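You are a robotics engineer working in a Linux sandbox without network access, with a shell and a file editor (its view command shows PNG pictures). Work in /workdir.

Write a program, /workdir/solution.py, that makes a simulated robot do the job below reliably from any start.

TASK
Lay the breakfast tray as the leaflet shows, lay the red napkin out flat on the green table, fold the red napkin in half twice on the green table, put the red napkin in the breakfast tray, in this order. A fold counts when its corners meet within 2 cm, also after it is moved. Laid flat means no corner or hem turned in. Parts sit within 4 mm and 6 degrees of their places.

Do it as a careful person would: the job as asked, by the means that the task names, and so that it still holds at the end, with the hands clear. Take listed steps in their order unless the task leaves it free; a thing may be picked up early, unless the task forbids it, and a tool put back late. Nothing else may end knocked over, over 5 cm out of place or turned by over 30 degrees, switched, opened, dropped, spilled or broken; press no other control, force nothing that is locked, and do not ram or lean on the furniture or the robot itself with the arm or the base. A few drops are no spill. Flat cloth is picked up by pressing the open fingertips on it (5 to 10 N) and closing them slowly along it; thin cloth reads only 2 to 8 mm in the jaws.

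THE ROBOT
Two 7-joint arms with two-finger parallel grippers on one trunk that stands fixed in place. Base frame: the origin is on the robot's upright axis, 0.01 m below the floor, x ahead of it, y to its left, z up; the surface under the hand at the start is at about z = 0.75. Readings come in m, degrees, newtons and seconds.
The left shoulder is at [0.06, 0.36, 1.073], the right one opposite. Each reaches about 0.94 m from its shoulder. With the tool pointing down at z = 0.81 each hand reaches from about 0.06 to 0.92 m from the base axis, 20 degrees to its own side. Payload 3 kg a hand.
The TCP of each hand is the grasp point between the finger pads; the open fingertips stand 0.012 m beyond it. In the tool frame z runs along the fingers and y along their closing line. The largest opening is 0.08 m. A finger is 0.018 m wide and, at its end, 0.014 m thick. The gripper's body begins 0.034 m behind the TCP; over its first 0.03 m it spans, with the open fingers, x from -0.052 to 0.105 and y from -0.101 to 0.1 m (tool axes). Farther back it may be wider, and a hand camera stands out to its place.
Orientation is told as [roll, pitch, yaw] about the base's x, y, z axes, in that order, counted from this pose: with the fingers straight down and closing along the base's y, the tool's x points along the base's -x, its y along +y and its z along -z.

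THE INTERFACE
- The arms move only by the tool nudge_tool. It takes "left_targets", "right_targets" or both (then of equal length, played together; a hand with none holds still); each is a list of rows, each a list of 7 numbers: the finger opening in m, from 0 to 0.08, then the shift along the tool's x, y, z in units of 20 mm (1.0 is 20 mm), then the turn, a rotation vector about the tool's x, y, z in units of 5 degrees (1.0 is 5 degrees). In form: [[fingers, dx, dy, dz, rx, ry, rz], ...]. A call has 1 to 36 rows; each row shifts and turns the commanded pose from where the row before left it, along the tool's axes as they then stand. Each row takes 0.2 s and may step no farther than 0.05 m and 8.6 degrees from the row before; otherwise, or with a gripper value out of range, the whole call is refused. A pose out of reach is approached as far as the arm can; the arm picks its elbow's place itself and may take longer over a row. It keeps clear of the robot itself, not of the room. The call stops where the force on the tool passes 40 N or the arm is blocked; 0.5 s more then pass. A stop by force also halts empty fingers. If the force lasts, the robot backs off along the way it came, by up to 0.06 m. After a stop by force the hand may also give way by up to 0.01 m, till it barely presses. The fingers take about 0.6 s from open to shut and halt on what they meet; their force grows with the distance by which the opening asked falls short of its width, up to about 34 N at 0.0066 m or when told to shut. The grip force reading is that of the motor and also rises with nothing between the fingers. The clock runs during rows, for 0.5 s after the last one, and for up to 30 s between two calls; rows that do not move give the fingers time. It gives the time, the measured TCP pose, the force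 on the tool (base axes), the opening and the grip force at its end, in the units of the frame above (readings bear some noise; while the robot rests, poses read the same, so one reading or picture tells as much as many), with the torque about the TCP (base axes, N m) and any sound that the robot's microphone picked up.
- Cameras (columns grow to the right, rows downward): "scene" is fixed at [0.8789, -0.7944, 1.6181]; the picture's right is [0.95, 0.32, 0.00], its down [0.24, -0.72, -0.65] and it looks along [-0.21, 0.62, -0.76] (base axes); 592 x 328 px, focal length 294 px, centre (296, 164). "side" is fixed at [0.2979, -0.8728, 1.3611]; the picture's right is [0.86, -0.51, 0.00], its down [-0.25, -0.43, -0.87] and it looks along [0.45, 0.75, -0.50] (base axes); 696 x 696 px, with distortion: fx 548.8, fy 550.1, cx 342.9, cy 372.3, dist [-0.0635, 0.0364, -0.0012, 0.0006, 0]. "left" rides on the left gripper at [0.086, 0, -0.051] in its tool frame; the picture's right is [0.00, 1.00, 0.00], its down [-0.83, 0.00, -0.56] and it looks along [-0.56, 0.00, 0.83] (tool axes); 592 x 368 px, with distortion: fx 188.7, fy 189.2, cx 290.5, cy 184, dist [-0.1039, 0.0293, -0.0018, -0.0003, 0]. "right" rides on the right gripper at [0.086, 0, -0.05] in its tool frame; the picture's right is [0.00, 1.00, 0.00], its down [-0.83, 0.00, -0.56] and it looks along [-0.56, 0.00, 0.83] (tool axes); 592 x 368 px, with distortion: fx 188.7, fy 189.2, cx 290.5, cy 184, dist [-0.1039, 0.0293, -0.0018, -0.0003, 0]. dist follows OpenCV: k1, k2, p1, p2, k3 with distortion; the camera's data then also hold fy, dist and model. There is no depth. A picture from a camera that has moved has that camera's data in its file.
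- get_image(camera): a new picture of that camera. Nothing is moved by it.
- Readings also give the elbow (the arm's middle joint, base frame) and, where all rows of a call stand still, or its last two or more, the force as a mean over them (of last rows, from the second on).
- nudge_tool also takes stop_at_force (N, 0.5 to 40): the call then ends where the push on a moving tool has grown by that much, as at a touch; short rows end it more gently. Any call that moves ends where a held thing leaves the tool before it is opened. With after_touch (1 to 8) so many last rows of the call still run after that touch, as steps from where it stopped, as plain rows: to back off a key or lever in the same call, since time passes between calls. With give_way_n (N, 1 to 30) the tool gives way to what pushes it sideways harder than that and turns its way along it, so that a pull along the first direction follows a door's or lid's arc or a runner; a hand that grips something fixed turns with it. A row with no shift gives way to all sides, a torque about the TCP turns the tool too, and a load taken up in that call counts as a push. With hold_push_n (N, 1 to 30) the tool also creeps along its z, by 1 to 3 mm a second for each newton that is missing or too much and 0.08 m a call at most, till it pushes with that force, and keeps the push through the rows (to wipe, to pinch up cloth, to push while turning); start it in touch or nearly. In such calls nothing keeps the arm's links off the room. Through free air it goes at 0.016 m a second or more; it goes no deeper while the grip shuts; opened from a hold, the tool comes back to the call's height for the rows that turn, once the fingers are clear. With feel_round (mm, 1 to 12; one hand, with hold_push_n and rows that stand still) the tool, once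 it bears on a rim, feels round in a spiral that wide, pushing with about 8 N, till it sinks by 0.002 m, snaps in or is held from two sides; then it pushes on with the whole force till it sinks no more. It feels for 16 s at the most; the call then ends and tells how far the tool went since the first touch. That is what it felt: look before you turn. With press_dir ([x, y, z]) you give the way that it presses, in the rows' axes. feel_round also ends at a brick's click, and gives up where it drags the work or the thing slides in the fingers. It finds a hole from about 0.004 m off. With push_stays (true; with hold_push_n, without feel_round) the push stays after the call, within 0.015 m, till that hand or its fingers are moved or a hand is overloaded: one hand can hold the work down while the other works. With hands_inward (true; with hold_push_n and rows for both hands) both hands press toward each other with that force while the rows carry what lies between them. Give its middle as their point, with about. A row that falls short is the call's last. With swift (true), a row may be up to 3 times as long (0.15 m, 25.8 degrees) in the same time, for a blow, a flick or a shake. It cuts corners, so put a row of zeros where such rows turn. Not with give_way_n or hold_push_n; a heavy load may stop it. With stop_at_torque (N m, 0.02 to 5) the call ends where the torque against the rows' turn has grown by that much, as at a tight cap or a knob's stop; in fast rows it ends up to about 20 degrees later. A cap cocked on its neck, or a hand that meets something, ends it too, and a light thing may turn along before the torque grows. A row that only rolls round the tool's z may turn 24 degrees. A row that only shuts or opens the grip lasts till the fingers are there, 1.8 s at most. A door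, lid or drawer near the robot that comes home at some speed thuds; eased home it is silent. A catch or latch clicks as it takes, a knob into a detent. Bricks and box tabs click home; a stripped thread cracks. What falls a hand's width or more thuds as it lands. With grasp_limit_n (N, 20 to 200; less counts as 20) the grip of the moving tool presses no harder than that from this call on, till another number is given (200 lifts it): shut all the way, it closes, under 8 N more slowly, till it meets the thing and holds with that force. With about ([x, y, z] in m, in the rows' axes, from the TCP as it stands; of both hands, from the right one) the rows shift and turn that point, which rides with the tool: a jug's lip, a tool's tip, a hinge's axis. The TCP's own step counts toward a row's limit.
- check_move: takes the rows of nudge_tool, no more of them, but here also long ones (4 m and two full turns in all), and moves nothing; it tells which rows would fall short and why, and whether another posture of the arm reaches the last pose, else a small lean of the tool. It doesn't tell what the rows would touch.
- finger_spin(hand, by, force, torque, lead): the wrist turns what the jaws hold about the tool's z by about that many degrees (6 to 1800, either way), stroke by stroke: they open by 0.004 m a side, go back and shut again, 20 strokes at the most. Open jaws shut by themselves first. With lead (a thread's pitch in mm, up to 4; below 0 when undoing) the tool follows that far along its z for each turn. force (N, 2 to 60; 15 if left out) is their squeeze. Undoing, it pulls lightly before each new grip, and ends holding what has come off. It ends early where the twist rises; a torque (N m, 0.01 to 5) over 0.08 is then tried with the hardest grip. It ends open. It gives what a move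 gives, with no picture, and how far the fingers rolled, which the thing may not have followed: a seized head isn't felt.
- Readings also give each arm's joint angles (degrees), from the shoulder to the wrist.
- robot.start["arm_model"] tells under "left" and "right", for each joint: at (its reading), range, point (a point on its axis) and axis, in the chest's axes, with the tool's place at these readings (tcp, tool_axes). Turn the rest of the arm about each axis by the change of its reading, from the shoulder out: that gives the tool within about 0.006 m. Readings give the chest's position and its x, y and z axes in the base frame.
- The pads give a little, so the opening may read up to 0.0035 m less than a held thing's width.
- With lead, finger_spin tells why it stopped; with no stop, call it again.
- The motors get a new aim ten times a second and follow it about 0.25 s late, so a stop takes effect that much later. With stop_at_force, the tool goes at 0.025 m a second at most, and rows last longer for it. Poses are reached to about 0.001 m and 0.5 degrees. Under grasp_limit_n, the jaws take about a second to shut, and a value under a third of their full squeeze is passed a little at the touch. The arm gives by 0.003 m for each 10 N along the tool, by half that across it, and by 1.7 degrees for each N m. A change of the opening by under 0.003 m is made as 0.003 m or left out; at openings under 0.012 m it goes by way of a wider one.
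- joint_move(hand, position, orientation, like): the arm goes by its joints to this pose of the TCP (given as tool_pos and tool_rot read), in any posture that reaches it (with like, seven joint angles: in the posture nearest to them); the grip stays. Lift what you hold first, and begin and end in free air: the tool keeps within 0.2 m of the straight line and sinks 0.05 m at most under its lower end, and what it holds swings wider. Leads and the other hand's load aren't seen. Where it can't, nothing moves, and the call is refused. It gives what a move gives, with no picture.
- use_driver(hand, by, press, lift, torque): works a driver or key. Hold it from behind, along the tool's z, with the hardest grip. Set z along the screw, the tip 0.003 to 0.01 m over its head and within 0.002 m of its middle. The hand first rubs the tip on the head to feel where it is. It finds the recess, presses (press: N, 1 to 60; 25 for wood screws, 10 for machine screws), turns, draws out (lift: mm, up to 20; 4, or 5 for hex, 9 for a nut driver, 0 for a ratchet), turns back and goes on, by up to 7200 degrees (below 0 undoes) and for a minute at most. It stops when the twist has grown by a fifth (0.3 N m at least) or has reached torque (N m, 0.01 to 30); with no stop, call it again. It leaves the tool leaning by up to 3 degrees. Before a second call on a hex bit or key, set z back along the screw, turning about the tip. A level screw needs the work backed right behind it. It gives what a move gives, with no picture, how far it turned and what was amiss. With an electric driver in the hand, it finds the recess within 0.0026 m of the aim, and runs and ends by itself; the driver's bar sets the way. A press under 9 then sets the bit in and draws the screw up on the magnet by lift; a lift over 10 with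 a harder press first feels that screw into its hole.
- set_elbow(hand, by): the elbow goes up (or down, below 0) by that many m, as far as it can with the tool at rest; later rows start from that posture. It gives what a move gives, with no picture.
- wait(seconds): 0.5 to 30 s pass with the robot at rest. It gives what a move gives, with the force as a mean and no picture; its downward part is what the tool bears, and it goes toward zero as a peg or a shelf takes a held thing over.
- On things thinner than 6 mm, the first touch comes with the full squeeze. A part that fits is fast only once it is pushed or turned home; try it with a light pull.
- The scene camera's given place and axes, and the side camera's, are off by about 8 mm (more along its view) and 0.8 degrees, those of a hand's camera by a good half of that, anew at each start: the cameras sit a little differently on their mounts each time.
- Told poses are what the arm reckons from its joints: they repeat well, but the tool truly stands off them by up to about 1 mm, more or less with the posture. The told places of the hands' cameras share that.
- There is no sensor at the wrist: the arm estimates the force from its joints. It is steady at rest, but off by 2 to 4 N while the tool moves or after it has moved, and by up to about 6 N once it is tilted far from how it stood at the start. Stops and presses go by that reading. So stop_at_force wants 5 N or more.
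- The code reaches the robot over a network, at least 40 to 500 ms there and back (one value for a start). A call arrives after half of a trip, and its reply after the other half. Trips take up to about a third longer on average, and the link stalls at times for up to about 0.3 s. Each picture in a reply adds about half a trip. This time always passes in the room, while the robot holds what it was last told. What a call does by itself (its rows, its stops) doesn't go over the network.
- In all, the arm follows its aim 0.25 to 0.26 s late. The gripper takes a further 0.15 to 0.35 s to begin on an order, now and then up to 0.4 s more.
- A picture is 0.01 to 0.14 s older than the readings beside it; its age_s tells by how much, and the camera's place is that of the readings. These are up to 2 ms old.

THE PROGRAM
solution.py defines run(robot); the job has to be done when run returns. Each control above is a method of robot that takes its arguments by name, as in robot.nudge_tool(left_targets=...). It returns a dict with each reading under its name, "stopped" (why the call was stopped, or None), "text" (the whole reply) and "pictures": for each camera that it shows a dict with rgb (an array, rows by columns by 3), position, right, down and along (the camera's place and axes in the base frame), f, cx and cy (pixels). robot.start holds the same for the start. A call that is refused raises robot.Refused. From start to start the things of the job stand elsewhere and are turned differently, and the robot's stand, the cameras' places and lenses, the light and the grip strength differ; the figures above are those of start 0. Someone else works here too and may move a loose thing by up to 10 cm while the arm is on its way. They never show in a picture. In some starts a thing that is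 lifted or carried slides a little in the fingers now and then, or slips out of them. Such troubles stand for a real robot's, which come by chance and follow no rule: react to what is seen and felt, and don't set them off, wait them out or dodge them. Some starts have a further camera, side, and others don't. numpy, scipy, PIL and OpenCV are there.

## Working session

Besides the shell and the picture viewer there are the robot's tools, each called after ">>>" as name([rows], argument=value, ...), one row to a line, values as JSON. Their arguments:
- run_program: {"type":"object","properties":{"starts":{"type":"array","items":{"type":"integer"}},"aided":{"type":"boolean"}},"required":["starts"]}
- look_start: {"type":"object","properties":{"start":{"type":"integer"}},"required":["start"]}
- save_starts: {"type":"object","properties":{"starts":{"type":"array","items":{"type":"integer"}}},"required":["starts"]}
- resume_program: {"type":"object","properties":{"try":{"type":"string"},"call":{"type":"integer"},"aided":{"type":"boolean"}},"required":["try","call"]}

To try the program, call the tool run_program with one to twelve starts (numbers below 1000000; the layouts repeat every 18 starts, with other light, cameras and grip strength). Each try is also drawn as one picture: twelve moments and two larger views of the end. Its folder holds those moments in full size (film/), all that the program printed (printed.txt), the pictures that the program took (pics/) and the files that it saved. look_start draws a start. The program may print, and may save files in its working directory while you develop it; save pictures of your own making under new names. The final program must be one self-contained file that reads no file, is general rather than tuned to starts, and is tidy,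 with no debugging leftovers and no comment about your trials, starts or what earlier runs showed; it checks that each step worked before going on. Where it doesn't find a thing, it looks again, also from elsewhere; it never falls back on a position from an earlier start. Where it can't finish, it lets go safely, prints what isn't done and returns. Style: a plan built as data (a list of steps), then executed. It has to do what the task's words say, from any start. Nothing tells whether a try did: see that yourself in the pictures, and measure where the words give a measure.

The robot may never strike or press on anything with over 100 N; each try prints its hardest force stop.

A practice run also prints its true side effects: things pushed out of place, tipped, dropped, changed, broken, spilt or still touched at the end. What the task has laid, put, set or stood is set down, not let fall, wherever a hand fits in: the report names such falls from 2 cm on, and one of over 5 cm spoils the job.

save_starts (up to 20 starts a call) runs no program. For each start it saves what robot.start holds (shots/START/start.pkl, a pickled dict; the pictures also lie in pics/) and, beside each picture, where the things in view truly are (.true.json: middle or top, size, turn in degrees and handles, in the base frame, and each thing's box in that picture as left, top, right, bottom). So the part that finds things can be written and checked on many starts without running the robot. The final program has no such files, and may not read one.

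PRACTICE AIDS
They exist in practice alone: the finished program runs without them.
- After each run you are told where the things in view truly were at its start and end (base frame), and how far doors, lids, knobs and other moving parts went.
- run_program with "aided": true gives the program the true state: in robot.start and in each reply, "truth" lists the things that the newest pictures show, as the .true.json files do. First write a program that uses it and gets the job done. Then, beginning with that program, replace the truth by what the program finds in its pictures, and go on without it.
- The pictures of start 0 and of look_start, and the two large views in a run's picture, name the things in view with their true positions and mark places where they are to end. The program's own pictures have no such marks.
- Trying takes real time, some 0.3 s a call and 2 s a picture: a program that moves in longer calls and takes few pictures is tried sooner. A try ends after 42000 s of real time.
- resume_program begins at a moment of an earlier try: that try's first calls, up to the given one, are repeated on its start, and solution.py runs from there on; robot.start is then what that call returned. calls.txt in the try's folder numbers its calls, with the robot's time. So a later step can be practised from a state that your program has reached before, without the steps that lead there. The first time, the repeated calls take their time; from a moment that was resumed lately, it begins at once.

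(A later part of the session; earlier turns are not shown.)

```bash
cd /workdir && cat src/10_base.py src/50_arms.py src/60_bench.py
```

```text
"""Lay the breakfast tray, then spread the napkin, fold it twice and put it in the tray.

The job is the list PLAN at the end of this file. Lengths are in metres and angles in degrees.
A tool pose is [x, y, z, roll, pitch, yaw] as the robot reads it; a frame is a 4 x 4 matrix.
"""
from collections import namedtuple
from contextlib import suppress
from copy import copy
from itertools import islice, product

import cv2
import numpy as np
from scipy import ndimage
from scipy.optimize import least_squares
from scipy.spatial.distance import cdist
from scipy.spatial.transform import Rotation

HANDS = ("left", "right")
UP = np.array([0.0, 0.0, 1.0])


class Setback(Exception):
    """An attempt did not work out; the step may be tried again."""


class Undone(Setback):
    """The napkin has to be laid out afresh."""


# ---------------------------------------------------------------- geometry

def norm(v):
    return np.linalg.norm(v, axis=-1)


def unit(v):
    return v / np.maximum(norm(v), 1e-12)[..., None]


def heading(angle):
    """The level unit vector that points that many degrees left of the base's x."""
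    return np.array([np.cos(np.radians(angle)), np.sin(np.radians(angle)), 0.0])


def bearing(v):
    return np.degrees(np.arctan2(v[1], v[0]))


def wrapped(angle, middle=0.0, period=360.0):
    return (angle - middle + period / 2) % period - period / 2 + middle


def angle_between(a, b):
    return np.degrees(np.arccos(np.clip(np.sum(unit(a) * unit(b), -1), -1, 1)))


def frame(rotation, origin):
    result = np.eye(4)
    result[:3, :3], result[:3, 3] = rotation, origin
    return result


def level_frame(origin, yaw=0.0, tilt=0.0):
    """A frame whose z leans by tilt toward the heading yaw."""
    return frame(Rotation.from_euler("yz", [tilt, yaw], degrees=True).as_matrix(), origin)


def shifted(start, by):
    """The frame moved by by[:3] and turned about its own origin by the rotation vector by[3:]."""
    turn = cv2.Rodrigues(np.radians(np.asarray(by[3:6], float)))[0]
    return frame(turn @ start[:3, :3], start[:3, 3] + by[:3])


def inverse(f):
    return frame(f[:3, :3].T, -f[:3, :3].T @ f[:3, 3])


def placed(f, points):
    return np.asarray(points, float) @ f[:3, :3].T + f[:3, 3]


def pose(position, yaw=0.0, lean=0.0, roll=0.0):
    """A tool pose. A positive lean tips the hand about its closing line, camera side up."""
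    return np.array([*position, roll, lean, yaw], float)


def raised(p, by):
    result = np.array(p, float)
    result[2] += by
    return result


def at_height(p, z):
    return raised(p, z - p[2])


POINTING_DOWN = np.diag([-1.0, 1.0, -1.0])


def tool_frame(p):
    return frame(Rotation.from_euler("xyz", p[3:], degrees=True).as_matrix() @ POINTING_DOWN, p[:3])


def tool_pose(f):
    return np.r_[f[:3, 3], Rotation.from_matrix(f[:3, :3] @ POINTING_DOWN).as_euler("xyz", degrees=True)]


def tipped(p, toward, angle):
    """The tool pose with its fingers swung by this angle from straight down toward a level direction."""
    return tool_pose(shifted(tool_frame(p), np.r_[0, 0, 0, angle * unit(np.cross(toward, UP))]))


def carried(p, motion):
    """The tool pose after a level motion, given as a frame."""
    return np.r_[placed(motion, p[:3]), p[3:5], p[5] + bearing(motion[:, 0])]


def box(xs, ys, zs, spacing=1.0):
    """A lattice of points that fills the box with these ranges."""
    axes = [np.linspace(a, b, int(abs(b - a) / spacing) + 2) for a, b in (xs, ys, zs)]
    return np.array(list(product(*axes)))


def circle(radius, z, count):
    """Points and counter-clockwise tangents of a level circle round the z axis."""
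    a = np.linspace(0, 2 * np.pi, count, endpoint=False)
    return (np.c_[radius * np.cos(a), radius * np.sin(a), np.full(count, z)],
            np.c_[-np.sin(a), np.cos(a), np.zeros(count)])


# ---------------------------------------------------------------- moving the arms

ROW_TIME, MAX_ROWS = 0.2, 36
SIDE = {"left": 1.0, "right": -1.0}
MIDDLE_YAW = {"left": -60.0, "right": 60.0}
WRIST_BEHIND_TCP, WRIST_OFFSET, WRIST_REACH = 0.207, 0.088, (0.235, 0.705)
# A posture is the range in which the elbow stands outward of the line to the hand, and joint angles like it.
ELBOW_UP, ELBOW_OUT = ((-0.03, 0.06), [5, 10, 5, 105, 0, 70]), ((0.08, 0.25), [-55, 35, 85, 105, -35, 80])
SQUEEZE = 21


def other(hand):
    return HANDS[1 - HANDS.index(hand)]


class Arms:
    """Moves the tools through poses given in the base frame, and takes the hands' pictures."""

    def __init__(self, robot):
        self.robot = robot
        self.state = robot.wait(seconds=0.5)
        self.aim = {hand: self.measured(hand) for hand in HANDS}
        self.gap = {hand: self.opening(hand) for hand in HANDS}
        self.mount = {}
        for hand in HANDS:
            picture = robot.get_image(camera=hand)["pictures"][hand]
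            self.mount[hand] = Mount(inverse(tool_frame(self.aim[hand])) @ camera_frame(picture))
        chest = frame(np.array(self.state["chest axes"]).T, self.state["chest position"])
        self.shoulder = {"left": placed(chest, [0.06, 0.36, 0]), "right": placed(chest, [0.06, -0.36, 0])}

    def measured(self, hand):
        return self.unwound(hand, np.r_[self.state[hand + "_tool_pos"], self.state[hand + "_tool_rot"]])

    def opening(self, hand):
        return float(np.clip(self.state[hand + "_finger_gap"], 0, OPEN))

    def shut(self, hand):
        """Shut the fingers gently; gives the width of what is between them."""
        self.jaws({hand: 0.0}, grasp_limit_n=SQUEEZE)
        return self.opening(hand)

    def force(self, hand):
        return np.array(self.state[hand + "_force"], float)

    @staticmethod
    def unwound(hand, p):
        """The pose with its yaw counted the way round that this wrist can turn."""
        return np.r_[p[:5], wrapped(p[5], MIDDLE_YAW[hand])]

    def outward(self, hand, p):
        """The level line from the shoulder to this point or pose."""
        return at_height(p[:3] - self.shoulder[hand], 0)

    def ease(self, hand, p):
        """About how far the pose lies within the arm's range; below zero it is out of reach."""
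        tool = tool_frame(p)
        pointing = tool[:3, 2]
        flange = tool[:3, 3] - WRIST_BEHIND_TCP * pointing - self.shoulder[hand]
        outward = unit(flange - (flange @ pointing) * pointing)
        stretch = norm(flange - WRIST_OFFSET * outward)
        twist = np.degrees(np.arctan2(tool[:3, 1] @ outward, -tool[:3, 0] @ outward))
        twist = abs(wrapped(twist + 45 * np.sign(MIDDLE_YAW[hand])))
        forearm = np.degrees(np.arccos(np.clip((stretch ** 2 + 0.0476) / (0.786 * stretch), -1, 1)))
        bend = angle_between(flange - WRIST_OFFSET * outward, pointing) - forearm - 12
        return min(stretch - WRIST_REACH[0], WRIST_REACH[1] - stretch, (145 - twist) / 500, (bend + 22) / 500)

    def gap_between(self, poses):
        """About how far the hands, the wrists and the forearms stay apart in these poses."""
        limbs = []
        for hand, p in poses.items():
            flange = placed(tool_frame(p), [0, 0, -WRIST_BEHIND_TCP])
            arm = level_frame(at_height(flange, 0), bearing(flange - self.shoulder[hand]))
            limbs.append(placed(arm, np.vstack([[0, 0, 0], box((-0.36, -WRIST_OFFSET), (-0.07, 0), (0, 0), 0.05)])))
        hands = [placed(tool_frame(p), HAND_BODY) for p in poses.values()]
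        return min(cdist(*hands).min(), cdist(*limbs).min() - 0.11)

    def set_elbow(self, hand, posture):
        """Undo the drift of the elbow, so that the forearms keep apart; the tool ends where it is."""
        ((least, most), joints), p = posture, self.aim[hand]
        outward = SIDE[hand] * heading(bearing(self.outward(hand, p)) + 90)
        if not least < (self.state[hand + "_elbow"] - self.shoulder[hand]) @ outward < most:
            with suppress(self.robot.Refused):
                self.state = self.robot.joint_move(hand=hand, position=p[:3].tolist(), orientation=p[3:].tolist(),
                                                   like=joints + [self.state[hand + "_joint angles"][6]])
                self.aim[hand] = self.measured(hand)

    def steps(self, paths, speed):
        """For each hand, its aim and then one pose a row along its path; the hands keep time."""
        stops = {hand: [self.aim[hand]] + [self.unwound(hand, p) for p in path] for hand, path in paths.items()}
        legs = np.array([np.diff(way, axis=0) for way in stops.values()])
        rows = np.maximum(norm(legs[..., :3]) / (speed * ROW_TIME), abs(legs[..., 3:]).sum(-1) / 8.4)
        counts = np.maximum(np.ceil(rows.max(axis=0) - 1e-6), 1).astype(int)
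        return {hand: np.vstack([way[0]] + [np.linspace(a, b, n + 1)[1:] for a, b, n in zip(way, way[1:], counts)])
                for hand, way in stops.items()}

    def rows(self, hand, poses):
        frames = [tool_frame(p) for p in poses]
        changes = [inverse(a) @ b for a, b in zip(frames, frames[1:])]
        return [np.r_[self.gap[hand], change[:3, 3] / 0.02,
                      Rotation.from_matrix(change[:3, :3]).as_rotvec(degrees=True) / 5].tolist()
                for change in changes]

    def can_follow(self, paths):
        targets = {}
        for hand, poses in self.steps(paths, 0.24).items():
            some = np.unique(np.linspace(0, len(poses) - 1, MAX_ROWS).round().astype(int))
            targets[hand + "_targets"] = self.rows(hand, poses[some])
        return "would fall short" not in self.robot.check_move(**targets)["text"]

    def follow(self, paths, speed, **options):
        """Play the paths; gives why the robot stopped on the way, or None."""
        steps = self.steps(paths, speed)
        for first in range(0, len(next(iter(steps.values()))) - 1, MAX_ROWS):
            chunk = {hand: poses[first:first + MAX_ROWS + 1] for hand, poses in steps.items()}
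            self.state = self.robot.nudge_tool(
                **{hand + "_targets": self.rows(hand, poses) for hand, poses in chunk.items()}, **options)
            arrived = [self.take_aim(hand, poses) for hand, poses in chunk.items()]
            if self.state["stopped"] or (not all(arrived) and "out of reach" in self.state["text"]):
                return self.state["stopped"] or "the arm fell short"
        return None

    def take_aim(self, hand, poses):
        """Keep track of the commanded pose after a call; tells whether the tool got to the last pose."""
        now = self.measured(hand)
        miss = now - poses[-1]
        close = norm(miss[:3]) < 0.003 and norm(miss[3:]) < 1.5 and not self.state["stopped"]
        self.aim[hand] = poses[-1] + (0.15 if close else 1.0) * miss
        return norm(miss[:3]) < 0.012 and norm(miss[3:]) < 5

    def move(self, paths, speed=0.24, **options):
        stopped = self.follow(paths, speed, **options)
        if stopped:
            raise Setback(stopped)

    def go(self, hand, *poses, speed=0.24):
        self.move({hand: poses}, speed)

    def touch(self, hand, goal, force=6, speed=0.012):
        """Move toward the goal till the tool meets something; tells whether it did."""
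        return self.follow({hand: [goal]}, speed, stop_at_force=force) is not None

    def jaws(self, gaps, rows=1, pause=0, slides=None, **options):
        """After a pause of rows, bring the fingers of these hands to these openings over so many rows,
        while the hands slide that far along their closing lines."""
        targets = {}
        for hand, gap in gaps.items():
            table = np.zeros((pause + rows, 7))
            table[:, 0] = np.r_[[self.gap[hand]] * pause, np.linspace(self.opening(hand), gap, rows + 1)[1:]]
            table[pause:, 2] = slides[hand] / rows / 0.02 if slides else 0
            targets[hand + "_targets"] = table.tolist()
        self.state = self.robot.nudge_tool(**targets, **options)
        self.gap.update(gaps)
        self.aim.update({hand: self.measured(hand) for hand in slides or ()})

    def rest(self, seconds):
        self.state = self.robot.wait(seconds=seconds)

    def look(self, hand):
        return View(self.robot.get_image(camera=hand)["pictures"][hand], self.mount[hand], self.opening(hand))


# ---------------------------------------------------------------- the workplace

TALL, LOW, HEAP = 0.28, 0.02, 0.07
OVER_THINGS = 0.13
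STANDPOINTS = [[(0.0, 0.0, 0.34), (0.09, 0.08, 0.34)],
               [(-0.06, -0.08, 0.3), (0.12, 0.0, 0.24)],
               [(-0.05, 0.14, 0.24), (0.12, 0.15, 0.24), (0.0, -0.12, 0.34)]]


class Bench:
    """The arms, and what is known of the table and of the things on it."""

    def __init__(self, robot):
        self.robot, self.arms = robot, Arms(robot)
        self.table = self.table_half = self.tray = self.chart = self.heights = None
        self.views, self.parts, self.laid, self.tried = [], {}, set(), []
        self.napkin, self.creases, self.lays = None, np.zeros(2), []

    @property
    def top(self):
        return self.table[2, 3]

    def get_bearings(self):
        """Find the table and the tray, and calibrate the hands' cameras."""
        arms = self.arms
        if min(arms.gap.values()) < OPEN:
            arms.jaws(dict.fromkeys(HANDS, OPEN))
        first = [arms.look(hand) for hand in HANDS]
        scene = View(self.robot.get_image(camera="scene")["pictures"]["scene"])
        self.table, self.table_half = find_table(first + [scene], 0.75)
        views = self.look_from_above()
        for pair in zip(first, views):
            calibrate_on_pads(pair)
        self.table, self.table_half = find_table(views, self.top)
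        tray = find_tray(views, Chart(views, self.table, self.table_half - 0.02, 0.003))
        views += self.look_at_tray(tray)
        self.tray = calibrate_on_tray(views, tray)
        if support(views[2:], tray_outline, self.tray)[0] < 0.3:
            raise Setback("the tray could not be measured")
        self.table, self.table_half = find_table(views[:2], self.tray[2, 3])
        self.map_table(views[:2])

    def look_from_above(self, ahead=0.0, aside=0.0, height=0.34):
        x, y = min(self.table[0, 3] - 0.08, 0.56) + ahead, self.table[1, 3] + 0.02 + aside
        self.travel({hand: pose([x - (hand == "right") * max(ahead, 0), y + 0.24 * SIDE[hand], self.top + height],
                                0, 20) for hand in HANDS})
        return [self.arms.look(hand) for hand in HANDS]

    def look_at_tray(self, tray):
        views = []
        for point, yaw, lean in (([0.05, 0, 0.15], 0, 15), ([0.06, 0.05, 0.13], 60, 0)):
            self.arms.go("right", pose(placed(tray, point), bearing(tray[:, 0]) + yaw, lean))
            views.append(self.arms.look("right"))
        return views

    def survey(self, standpoints):
        """Look over the whole table, measure the tray and chart what stands where."""
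        views = [view for standpoint in standpoints for view in self.look_from_above(*standpoint)]
        if support(views, tray_border, self.tray)[0] < 0.4:
            tray = find_tray(views, Chart(views, self.table, self.table_half - 0.02, 0.003))
            tray[2, 3] = self.top
            self.note_tray(tray)
        close = self.look_at_tray(self.tray)
        for view, part in product(close, self.laid):
            view.ignore(placed(self.parts[part], part.skin))
        _, tray = best_shift(close, tray_outline, self.tray, square_of_shifts(0.006, 0.001))
        self.note_tray(refined(close, tray_outline, tray, [0.003, 0.003, 0, 0, 0, 1], (4, 2)))
        self.map_table(views)

    def follow_tray(self, views):
        """Measure the tray anew by what shows of its border, in case it was nudged."""
        turned = [self.tray @ level_frame([0, 0, 0], turn) for turn in range(-9, 10, 3)]
        score, tray = max((best_shift(views, tray_border, tray, square_of_shifts(0.045, 0.003)) for tray in turned),
                          key=lambda result: result[0])
        if score < 0.25:
            raise Setback("the tray is not in view")
        self.note_tray(refined(views, tray_border, tray, [0.005, 0.005, 0, 0, 0, 2], (4, 2)))
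        self.map_table(self.views)

    def note_tray(self, tray):
        for part in self.laid:
            self.parts[part] = tray @ inverse(self.tray) @ self.parts[part]
        self.tray = tray

    def map_table(self, views):
        """Chart the table: how high the tray, the leaflet and other things stand on it."""
        self.views = views
        self.chart = chart = Chart(views, self.table, self.table_half - 0.012, 0.003)
        in_tray = placed(inverse(self.tray), chart.points)[..., :2]
        self.on_tray = (abs(in_tray) < TRAY_HALF + 0.004).all(-1)
        hollow = (abs(in_tray - TRAY_BED[:2]) < TRAY_BED_HALF).all(-1)
        hollow |= np.any([norm(in_tray - well[:2]) < 0.004 for well in WELLS], axis=0)
        self.ground = np.select([hollow, self.on_tray], [TRAY_FLOOR, TRAY_TOP])
        others = ndimage.binary_fill_holes(~chart.bare & ~chart.cloth & ~self.on_tray) & ~chart.cloth
        self.tall = others & (chart.distance_to(chart.opened(others, 0.05)) < 0.025)
        leaning = np.minimum(LOW + 3.2 * chart.cell * np.cumsum(self.tall, axis=0), TALL)
        low = chart.opened(others & chart.covered & (chart.distance_to(chart.cloth) > 0.025), 0.006)
        self.fixed = np.select([self.tall, low], [leaning, LOW], self.ground)
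        self.note_heights()

    def note_heights(self, without=None):
        """Make the maps of what a hand must stay above: with a narrow and with a wide berth."""
        heights = self.fixed.astype(np.float32)
        for part, where in sorted(self.parts.items(), key=lambda item: item[0] is not without):
            skin = placed(where, part.skin)
            apart = norm((self.chart.points - where[:3, 3])[..., :2]) - norm((skin - where[:3, 3])[:, :2]).max()
            if part is not without:
                heights[apart < 0] = skin[:, 2].max() - self.top
            elif skin[:, 2].min() < self.top + 0.003:
                heights[(apart < 0.03) & ~self.tall & ~self.on_tray] = 0
        self.heights = [cv2.dilate(heights, cv2.getStructuringElement(cv2.MORPH_ELLIPSE, (n, n))) for n in (3, 7, 13)]

    def clearance(self, points, berth=0):
        return (points[..., 2] - self.top - self.chart.read(self.heights[berth], points)).min()

    def room(self, hand, p):
        """By how much the pose is within reach, and the hand's body clear of things and of the wall behind."""
        body = placed(tool_frame(p), HAND_BODY)
        return min(self.arms.ease(hand, p), self.clearance(body, 1) - 0.008, self.before_wall(body).min())

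    def before_wall(self, points):
        return self.table_half[0] - 0.005 - (points - self.table[:3, 3]) @ self.table[:3, 0]

    def reaching(self, hand, point, yaw):
        """The pose at this point with the fingers down, or leaning no more than it takes to have room there."""
        upright, outward = pose(point, yaw), self.arms.outward(hand, point)
        if self.room(hand, upright) > 0.004:
            return upright
        poses = [pose(point, yaw, lean) for lean in sorted(range(-18, 25, 3), key=abs)]
        if point[2] > self.top + 0.09 and norm(outward) > 0.5:
            poses += [tipped(upright, outward, tilt) for tilt in range(3, 61, 3)]
        return max(poses, key=lambda p: min(self.room(hand, p), 0.006))

    def times_tried(self, p):
        """How often fingers have stood about like this of late, to no avail."""
        return sum(norm(q[:2] - p[:2]) < 0.025 and abs(wrapped(q[5] - p[5], 0, 180)) < 25 for q in self.tried)

    def aloft(self, hand, p, height):
        """The pose raised to at least this height, and moved in or out as far as the arm needs there."""
        up, outward = at_height(p, max(p[2], self.top + height)), np.r_[unit(self.arms.outward(hand, p)), 0, 0, 0]
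        return max((up + by * outward for by in (0, 0.02, -0.02, 0.04, -0.04)),
                   key=lambda q: min(self.arms.ease(hand, q), 0.005))

    def route(self, hand, goal, height):
        """Up, across and down to the goal, in a bow toward the robot if something tall is in the way."""
        start, goal = self.arms.aim[hand], self.arms.unwound(hand, goal)
        up, over = (self.aloft(hand, p, height) for p in (start, goal))
        for bow in (0.0, 0.06, 0.12, 0.2):
            back = np.r_[-bow * self.table[:3, 0], 0, 0, 0]
            way = [up, 0.8 * up + 0.2 * over + back, 0.2 * up + 0.8 * over + back, over]
            passed = np.vstack([np.linspace(a, b, 8)[1:] for a, b in zip(way, way[1:])])[2:-3]
            if self.heights is None or min(self.clearance(placed(tool_frame(p), HAND_BODY), 1) for p in passed) > 0:
                break
        return way + [goal]

    def travel(self, goals, height=OVER_THINGS, speed=0.24):
        self.arms.move({hand: self.route(hand, goal, height) for hand, goal in goals.items()}, speed)

    def parked(self, hand):
        return pose([0.36, min(0.54 * SIDE[hand], max(self.table[1, 3] + 0.6, 0.36)), self.top + 0.34])

    def send(self, hand, goal, **options):
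        """Bring one hand to the goal and the other one out of its way."""
        idle = other(hand)
        if norm(self.arms.aim[idle][:2] - goal[:2]) < 0.3:
            self.travel({idle: self.parked(idle)})
        self.travel({hand: goal, idle: self.parked(idle)}, **options)
```

```bash
cd /workdir && cat src/80_cloth.py src/85_lift.py
```

```text
# ---------------------------------------------------------------- seeing the napkin

NAPKIN = 0.364
EDGE_STEP = 0.002
SQUARE_ENOUGH = 0.3

# A corner's sides are the directions in which the outline leaves it: onward and backward.
# Its squareness, from 0 to 1, is how much it looks like one of the napkin's own corners lying flat.
Corner = namedtuple("Corner", "point sides squareness")
# A quadrangle's corners are front left, back left, back right and front right; each side follows its corner.
Quadrangle = namedtuple("Quadrangle", "corners sides stray")


def line_through(points):
    middle = points.mean(axis=0)
    direction = np.linalg.svd(points - middle, full_matrices=False)[2][0]
    return middle, direction * np.sign(direction @ (points[-1] - points[0]))


def crossing(first, second):
    """Where two lines meet, each a point and a direction."""
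    (a, along_a), (b, along_b) = first, second
    return a + along_a * np.linalg.lstsq(np.c_[along_a, -along_b], b - a, rcond=None)[0][0]


class Sheet:
    """The napkin's outline as it shows from above."""

    def __init__(self, bench, views):
        surface = shifted(bench.table, [0, 0, 0.002, 0, 0, 0])
        self.views = views
        self.chart = chart = Chart(views, surface, bench.table_half + 0.05, 0.002)
        red = chart.opened(chart.closest["red"] & ~chart.bare, 0.002)
        blurred = chart.closest["wood"] & (chart.distance_to(chart.bare) < 0.007) & (chart.distance_to(red) < 0.007)
        found = patches(ndimage.binary_fill_holes(~chart.opened(~(red | blurred), 0.004)))
        if not found or found[0].sum() * chart.cell ** 2 < 0.05 * NAPKIN ** 2:
            raise Setback("the napkin is nowhere to be seen")
        self.mask = found[0]
        self.openness = self.mask.sum() * (chart.cell / NAPKIN) ** 2
        self.middle = at_height(chart.points[self.mask].mean(axis=0), bench.top)
        self.edge = self.sharpened(self.traced())
        self.depth = chart.depth_in(self.mask)
        shade = np.log(chart.rgb[..., 0] + 10)
        self.creases = abs(cv2.GaussianBlur(shade, (0, 0), 1) - cv2.GaussianBlur(shade, (0, 0), 2))
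        angles = angle_between(*(np.roll(self.edge, k, axis=0) - self.edge for k in (14, -14)))
        peaks = (angles == ndimage.minimum_filter1d(angles, 21, mode="wrap")) & (angles < 150)
        corners = [self.corner_at(k) for k in np.flatnonzero(peaks)]
        self.corners = [c for c in corners if np.cross(*c.sides)[2] > 0]

    def traced(self):
        """Evenly spaced points counter-clockwise round the mask."""
        cells = cv2.findContours(self.mask.astype(np.uint8), cv2.RETR_EXTERNAL, cv2.CHAIN_APPROX_NONE)[0][0]
        loop = ndimage.gaussian_filter1d(self.chart.point(cells[:, 0, ::-1]), 1, axis=0, mode="wrap")
        run = np.r_[0, np.cumsum(norm(np.diff(loop, axis=0)))]
        return np.array([np.interp(np.arange(0, run[-1], EDGE_STEP), run, c) for c in loop.T]).T

    def sharpened(self, edge):
        """The outline moved to where the colour is midway between the napkin's and that of the ground."""
        out = np.cross(unit(np.roll(edge, -2, axis=0) - np.roll(edge, 2, axis=0)), UP)
        across = edge[:, None] + out[:, None] * np.linspace(-0.0075, 0.0075, 16)[:, None]
        r, g, _ = sample(self.chart.rgb, self.chart.cells(across)[..., ::-1]).T
        redness = (r - g) / (r + g + 10)
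        share = np.clip((redness - redness[-1] + 0.005) / (abs(redness[0] - redness[-1]) + 0.01), 0, 1)
        return edge + out * 0.016 * (share.mean(axis=0)[:, None] - 0.5)

    def corner_at(self, k):
        """The corner at this point of the outline, judged near its tip and, as that may be bent, farther off."""
        near = (norm(self.chart.points - self.edge[k]) < 0.08) & (self.depth > 0.009)
        roughness = max(np.percentile(self.creases[near], 95) - 0.015, 0) if near.any() else 0.1
        readings = []
        for first, last, trust in ((4, 24, 1.0), (18, 42, 0.75)):
            runs = [self.edge[(k + way * np.arange(first, last)) % len(self.edge)] for way in (1, -1)]
            lines = [line_through(run) for run in runs]
            meeting, sides = crossing(*lines), np.array([along for _, along in lines])
            waviness = max(norm(np.cross(run - middle, along)).max() for run, (middle, along) in zip(runs, lines))
            flaws = [(angle_between(*sides) - 90) / 18, norm(meeting - self.edge[k]) / (first * EDGE_STEP),
                     waviness / 0.006, roughness / 0.025]
            squareness = trust * np.exp(-norm(flaws) ** 2)
            if squareness > SQUARE_ENOUGH or not readings:
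                readings.append(Corner(meeting if squareness > SQUARE_ENOUGH else self.edge[k], sides, squareness))
        return max(readings, key=lambda corner: corner.squareness)

    def quadrangle(self, facing):
        """The four-sided figure closest to the outline, with its front about toward this heading."""
        rough, _ = self.chart.rectangle(self.mask)
        rough = level_frame(rough[:3, 3], wrapped(bearing(rough[:, 0]), facing, 90))
        tips = (placed(inverse(rough), self.edge) @ np.array([heading(a) for a in (45, 135, 225, 315)]).T).argmax(axis=0)
        starts, ends, strays = [], [], []
        for first, last in zip(tips, np.roll(tips, -1)):
            side = np.roll(self.edge, -first, axis=0)[8:max((last - first) % len(self.edge) - 8, 12)]
            middle, along = line_through(side)
            out = np.cross(along, UP)
            offsets = (side - middle) @ out
            starts.append((middle + out * np.median(offsets[:20]), along))
            ends.append((middle + out * np.median(offsets[-20:]), along))
            strays.append(abs(offsets).max())
        corners = np.array([crossing(starts[k], ends[k - 1]) for k in range(4)])
        return Quadrangle(corners, norm(np.roll(corners, -1, axis=0) - corners),
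                          max(*strays, *cdist(corners, self.edge).min(axis=1)))

    def pinch_site(self, point, yaw, gap):
        """The place nearest to the point where both open fingertips stand on the cloth, or None."""
        sites = point + square_of_shifts(0.09, 0.002)
        footprint = box((-0.011, 0.011), (-gap / 2 - 0.013, gap / 2 + 0.013), (0, 0), 0.05)[::2]
        depths = self.chart.read(self.depth, sites[:, None] + placed(level_frame([0, 0, 0], yaw), footprint))
        sites = sites[depths.min(axis=1) > 0.003]
        return sites[norm(sites - point).argmin()] if len(sites) else None


def is_rectangle(quadrangle, length, width, tolerance):
    return quadrangle.stray < tolerance and abs(quadrangle.sides - [length, width] * 2).max() < 1.5 * tolerance


def look_at_napkin(bench):
    """Look down from both sides on where the napkin was last; if it isn't there, find it and look again."""
    arms = bench.arms
    arms.gap.update(dict.fromkeys(HANDS, OPEN))
    yaw = bearing(bench.table[:, 0])
    for _ in range(3):
        if bench.napkin is None:
            views = [view for standpoint in STANDPOINTS[0] for view in bench.look_from_above(*standpoint)]
            bench.napkin = Sheet(bench, views).middle
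        expected, bench.napkin = bench.napkin, None
        above = np.r_[np.clip(expected[:2], (0.4, -0.13), (0.66, 0.16)), bench.top + 0.36]
        bench.travel({hand: bench.reaching(hand, above + 0.19 * side * heading(yaw + 90), yaw - 90 * side)
                      for hand, side in SIDE.items()})
        sheet = Sheet(bench, [arms.look(hand) for hand in HANDS])
        bench.napkin = sheet.middle
        if norm(sheet.middle - expected) < 0.12:
            return sheet
    raise Setback("the napkin does not stay where it is")


# ---------------------------------------------------------------- holding the napkin

# How far from its shoulder a hand works: high over the table, down on it, and there with room to spare.
HIGH_RANGE, LOW_RANGE, EASY_RANGE = (0.27, 0.88), (0.38, 0.82), (0.39, 0.78)
ARMS_APART = 0.018
CLOTH_READS = (0.001, 0.02)
SPLAY = 0.02
PINCH_PUSH, RESTING_PUSH = 9, 5

# A pinch's pose is that of the open fingers on the cloth. As they shut, the one on the tool's
# +y or -y side may keep its place: then still is 1 or -1, else 0.
Pinch = namedtuple("Pinch", "pose gap still")
# How cloth is laid down: how long and wide it lies, how far the hands go while it sinks, how high they end,
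# and how they are to stand about its middle when they take it next.
Drape = namedtuple("Drape", "length width run height next_stance")


def face_to_face(distance, yaw):
    """The stance of two hands that face each other, the left one with this yaw."""
    return {hand: pose(-side * distance / 2 * heading(yaw), yaw + 90 - 90 * side) for hand, side in SIDE.items()}


def find_lanes(bench, stance, drape, facings):
    """Places to end a lay in, each after how tight it is there for the cloth and for hands that stand like this.

    The roomiest come first; above a tightness of 1, something hardly fits.
    """
    def off(mask):
        distances = -chart.depth_in(mask)
        return lambda points: chart.read(distances, points, 1)

    def on_table(points):
        return 1.5 * (bench.table_half - 0.025 - abs(placed(inverse(bench.table), points)[:, :2])).min(axis=1)

    def least(margin, offsets):
        return np.min([margin(ends + offset) for offset in offsets], axis=0)

    chart = bench.chart
    bench.note_heights()
    off_things, off_tall_things = off(bench.heights[0] > 0.003), off(bench.heights[0] > 0.03)
    off_loose_things = off((bench.fixed > 0) & (chart.distance_to(bench.on_tray | bench.tall) > 0.03))
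    ends = chart.points[::3, ::3].reshape(-1, 3)
    lanes = []
    for facing in facings:
        lane, forward = level_frame([0, 0, 0], facing), level_frame([0, 0, 0], wrapped(facing, 0, 180))
        across = (-drape.width / 2, drape.width / 2)
        lying, swept = (placed(lane, box((0.015 - length, 0.015), across, (0, 0), 0.03)[::2])
                        for length in (drape.length, drape.run + 0.03))
        margins = [least(on_table, lying), least(off_things, lying) - 0.01, least(off_loose_things, swept) - 0.025,
                   least(off_tall_things, swept) + 0.02]
        stations = [(stance, 0, LOW_RANGE, 0.02), (stance, drape.run, HIGH_RANGE, 0.08),
                    (drape.next_stance, drape.length / 2 - 0.015, EASY_RANGE, 0.01)]
        for (poses, back, (near, far), leeway), hand in product(stations, HANDS):
            if hand in poses:
                tool = level_frame(-back * heading(facing)) @ forward @ tool_frame(poses[hand])
                stretch = norm((ends + tool[:3, 3] - bench.arms.shoulder[hand])[:, :2])
                body = placed(tool, HAND_BODY[::7])
                margins += [stretch - near, 1.5 * (far - stretch), least(off_tall_things, body) + leeway,
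                            2 * least(bench.before_wall, body) - 0.02]
        tightness = np.exp(-np.array(margins) / 0.015).sum(axis=0)
        tightness += 6 * (ends[:, 1] - drape.length / 2 * lane[1, 0]) ** 2
        for _ in range(3):
            end = ends[tightness.argmin()]
            lanes.append((tightness.min(), np.r_[end[:2], drape.height, facing]))
            tightness[norm(ends - end) < 0.025] = np.inf
    return sorted(lanes, key=lambda option: option[0])


def behind(place, back, height):
    return np.r_[place[:2] - back * heading(place[3])[:2], height, place[3]]


def descent(lane, drape):
    """The places that the hands pass as they lay cloth down in this lane."""
    return [behind(lane, drape.run, drape.length + 0.025), behind(lane, drape.run - 0.01, drape.length + 0.003),
            behind(lane, drape.length - 0.03, drape.length - 0.04), behind(lane, 0.02, drape.height + 0.005), lane]


class Lift:
    """Pinches that are led as one. A place tells where their middle is: [x, y, height, heading]."""

    def __init__(self, bench, pinches, facing):
        self.bench, self.arms, self.pinches = bench, bench.arms, pinches
        poses = {hand: p + np.r_[still * gap / 2 * heading(p[5] + 90), 0, 0, 0]
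                 for hand, (p, gap, still) in pinches.items()}
        middle = np.mean([p[:3] for p in poses.values()], axis=0)
        self.place = np.r_[middle - UP * bench.top, facing]
        self.offsets = {hand: carried(p, inverse(level_frame(middle, facing))) for hand, p in poses.items()}
        self.way_in = {hand: [raised(pinch.pose, 0.1), pinch.pose] for hand, pinch in pinches.items()}

    def stance(self):
        """The hands' poses about their middle when they stand side by side."""
        about_turn = level_frame([0, 0, 0], self.place[3] - wrapped(self.place[3], 0, 180))
        return {hand: carried(p, about_turn) for hand, p in self.offsets.items()}

    def poses(self, place):
        motion = level_frame(place[:3] + UP * self.bench.top, place[3])
        poses = {hand: carried(p, motion) for hand, p in self.offsets.items()}
        return {hand: self.bench.reaching(hand, p[:3], p[5]) for hand, p in poses.items()}

    def paths(self, *places):
        stops = [self.place, *places]
        passed = [self.poses(place) for a, b in zip(stops, stops[1:])
                  for place in np.linspace(a, b, int(max(norm((b - a)[:3]) / 0.1, abs(b - a)[3] / 12)) + 2)[1:]]
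        return {hand: [poses[hand] for poses in passed] for hand in self.offsets}

    def lead(self, *places, speed=0.12, **options):
        self.arms.move(self.paths(*places), speed, **options)
        self.place = places[-1]

    def fits(self, *places):
        """Whether the hands have room and the arms keep clear of each other on the way through these places."""
        paths = self.paths(*places)
        passed = [dict(zip(paths, poses)) for poses in zip(*paths.values())]
        return (all(self.bench.room(hand, p) > -0.008 for poses in passed for hand, p in poses.items())
                and all(len(poses) == 1 or self.arms.gap_between(poses) > ARMS_APART for poses in passed))

    def can_pass(self, *places):
        """Whether the robot, too, finds that way possible from the posture that it has now."""
        return self.fits(*places) and self.arms.can_follow({hand: self.way_in[hand] + path
                                                            for hand, path in self.paths(*places).items()})

    def look_closely(self, sheet):
        """The napkin's outline, measured better from not far above the pinches."""
        self.bench.travel({hand: raised(pinch.pose, 0.15) for hand, pinch in self.pinches.items()})
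        return Sheet(self.bench, sheet.views + [self.arms.look(hand) for hand in self.pinches])

    def touch_down(self):
        self.arms.follow({hand: [at_height(self.arms.aim[hand], self.bench.top + FINGERTIP + 0.005)]
                          for hand in self.pinches}, 0.025, stop_at_force=7)

    def get_ready(self, posture):
        """High above the table, turn the hands as the pinches need them and park an idle one.

        Close to its shoulder, an arm presses steadily only with the elbow out.
        """
        bench, arms = self.bench, self.arms
        arms.move({hand: [bench.reaching(hand, arms.aim[hand][:3], self.pinches[hand].pose[5])
                          if hand in self.pinches else bench.parked(hand)] for hand in HANDS})
        for hand, pinch in self.pinches.items():
            arms.set_elbow(hand, posture if norm(arms.outward(hand, pinch.pose)) > 0.42 else ELBOW_OUT)

    def approach(self):
        """Set the open fingertips on the cloth."""
        self.arms.gap.update({hand: pinch.gap for hand, pinch in self.pinches.items()})
        self.bench.travel({hand: raised(pinch.pose, 0.04) for hand, pinch in self.pinches.items()})
        self.touch_down()

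    def slide_fingers(self, gaps, rows, pause, **options):
        """Bring the pressing fingertips to these openings; those that are to keep their place do so."""
        slides = {hand: pinch.still * (self.arms.gap[hand] - gaps[hand]) / 2 for hand, pinch in self.pinches.items()}
        self.arms.jaws(gaps, rows, pause, slides, **options)

    def close(self, push):
        self.slide_fingers(dict.fromkeys(self.pinches, 0.0), 12, 7, hold_push_n=push, grasp_limit_n=SQUEEZE)
        self.arms.follow({hand: [raised(self.arms.aim[hand], 0.008)] for hand in self.pinches}, 0.02)

    def take(self, push=PINCH_PUSH):
        """Press the open fingertips on the cloth, close them slowly along it and make sure that they hold it."""
        bench = self.bench
        earlier, bench.tried = bench.tried, bench.tried + [pinch.pose for pinch in self.pinches.values()]
        self.approach()
        self.close(push)
        self.way_in = {hand: [] for hand in self.pinches}
        missed = [pinch.pose for hand, pinch in self.pinches.items()
                  if not CLOTH_READS[0] < self.arms.opening(hand) < CLOTH_READS[1]]
        if missed:
            bench.tried = earlier + missed
            self.unpinch()
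            self.withdraw()
            raise Setback("the fingers did not catch the napkin")

    def check(self):
        if min(self.arms.opening(hand) for hand in self.pinches) < CLOTH_READS[0]:
            raise Setback("the napkin slipped from the fingers")

    def shake(self, stroke):
        arms = self.arms
        arms.move({hand: [arms.aim[hand] + np.r_[stroke, 0, 0, 0], arms.aim[hand]] * 2 for hand in self.pinches},
                  0.74, swift=True)
        arms.rest(0.7)
        arms.aim.update({hand: arms.measured(hand) for hand in self.pinches})

    def span(self):
        return norm((self.offsets["left"] - self.offsets["right"])[:2])

    def set_apart(self, span):
        for p in self.offsets.values():
            p[:2] = 0, np.sign(p[1]) * span / 2

    def stretch(self):
        """Move the hands apart till the cloth between them is taut, then ease it a little."""
        least = self.span()
        self.set_apart(max(least, 0.4))
        self.arms.follow(self.paths(self.place), 0.008, stop_at_force=5)
        self.set_apart(max(least, norm((self.arms.measured("left") - self.arms.measured("right"))[:3]) - 0.012))
        self.lead(self.place)

    def lay(self, lane, drape, speed):
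        """Let the hanging hem graze the table, then sink while going ahead, so that the cloth trails out flat."""
        start, *onward = descent(lane, drape)
        self.bench.napkin = at_height(behind(lane, drape.length / 2, 0)[:3], self.bench.top)
        self.lead(start, speed=0.2)
        self.arms.rest(1.5)
        self.lead(*onward, speed=speed)

    def unpinch(self):
        """Loosen the fingers, then open them while they press, which smooths their pleat out."""
        self.touch_down()
        self.arms.jaws(dict.fromkeys(self.pinches, 0.012), 2)
        self.slide_fingers({hand: pinch.gap for hand, pinch in self.pinches.items()}, 10, 5, hold_push_n=RESTING_PUSH)

    def let_go_of_hem(self):
        """Land moving back and inward, which splays the drooping corners; then open, and draw the slack out."""
        spare = self.arms.gap_between(self.poses(self.place)) - 0.015
        self.set_apart(self.span() - np.clip(spare, 0, 2 * SPLAY))
        self.lead(behind(self.place, SPLAY, FINGERTIP + 0.01), speed=0.05)
        self.unpinch()
        lane = level_frame([0, 0, 0], self.place[3])
        pulls = {hand: placed(lane, [2 * SPLAY, np.sign(p[1]) * SPLAY, 0]) for hand, p in self.offsets.items()}
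        self.arms.follow({hand: [self.arms.aim[hand] + np.r_[pull, 0, 0, 0]] for hand, pull in pulls.items()}, 0.03,
                         hold_push_n=RESTING_PUSH)

    def push_over(self):
        """Open the fingers and lay the ridge that stood between them over to the front."""
        self.arms.jaws(dict.fromkeys(self.pinches, 0.03), 3)
        self.arms.follow(self.paths(behind(self.place, -0.04, 0.03)), 0.06)
        self.withdraw()

    def withdraw(self):
        self.arms.follow({hand: [raised(self.arms.aim[hand], 0.06)] for hand in self.pinches}, 0.08)
```

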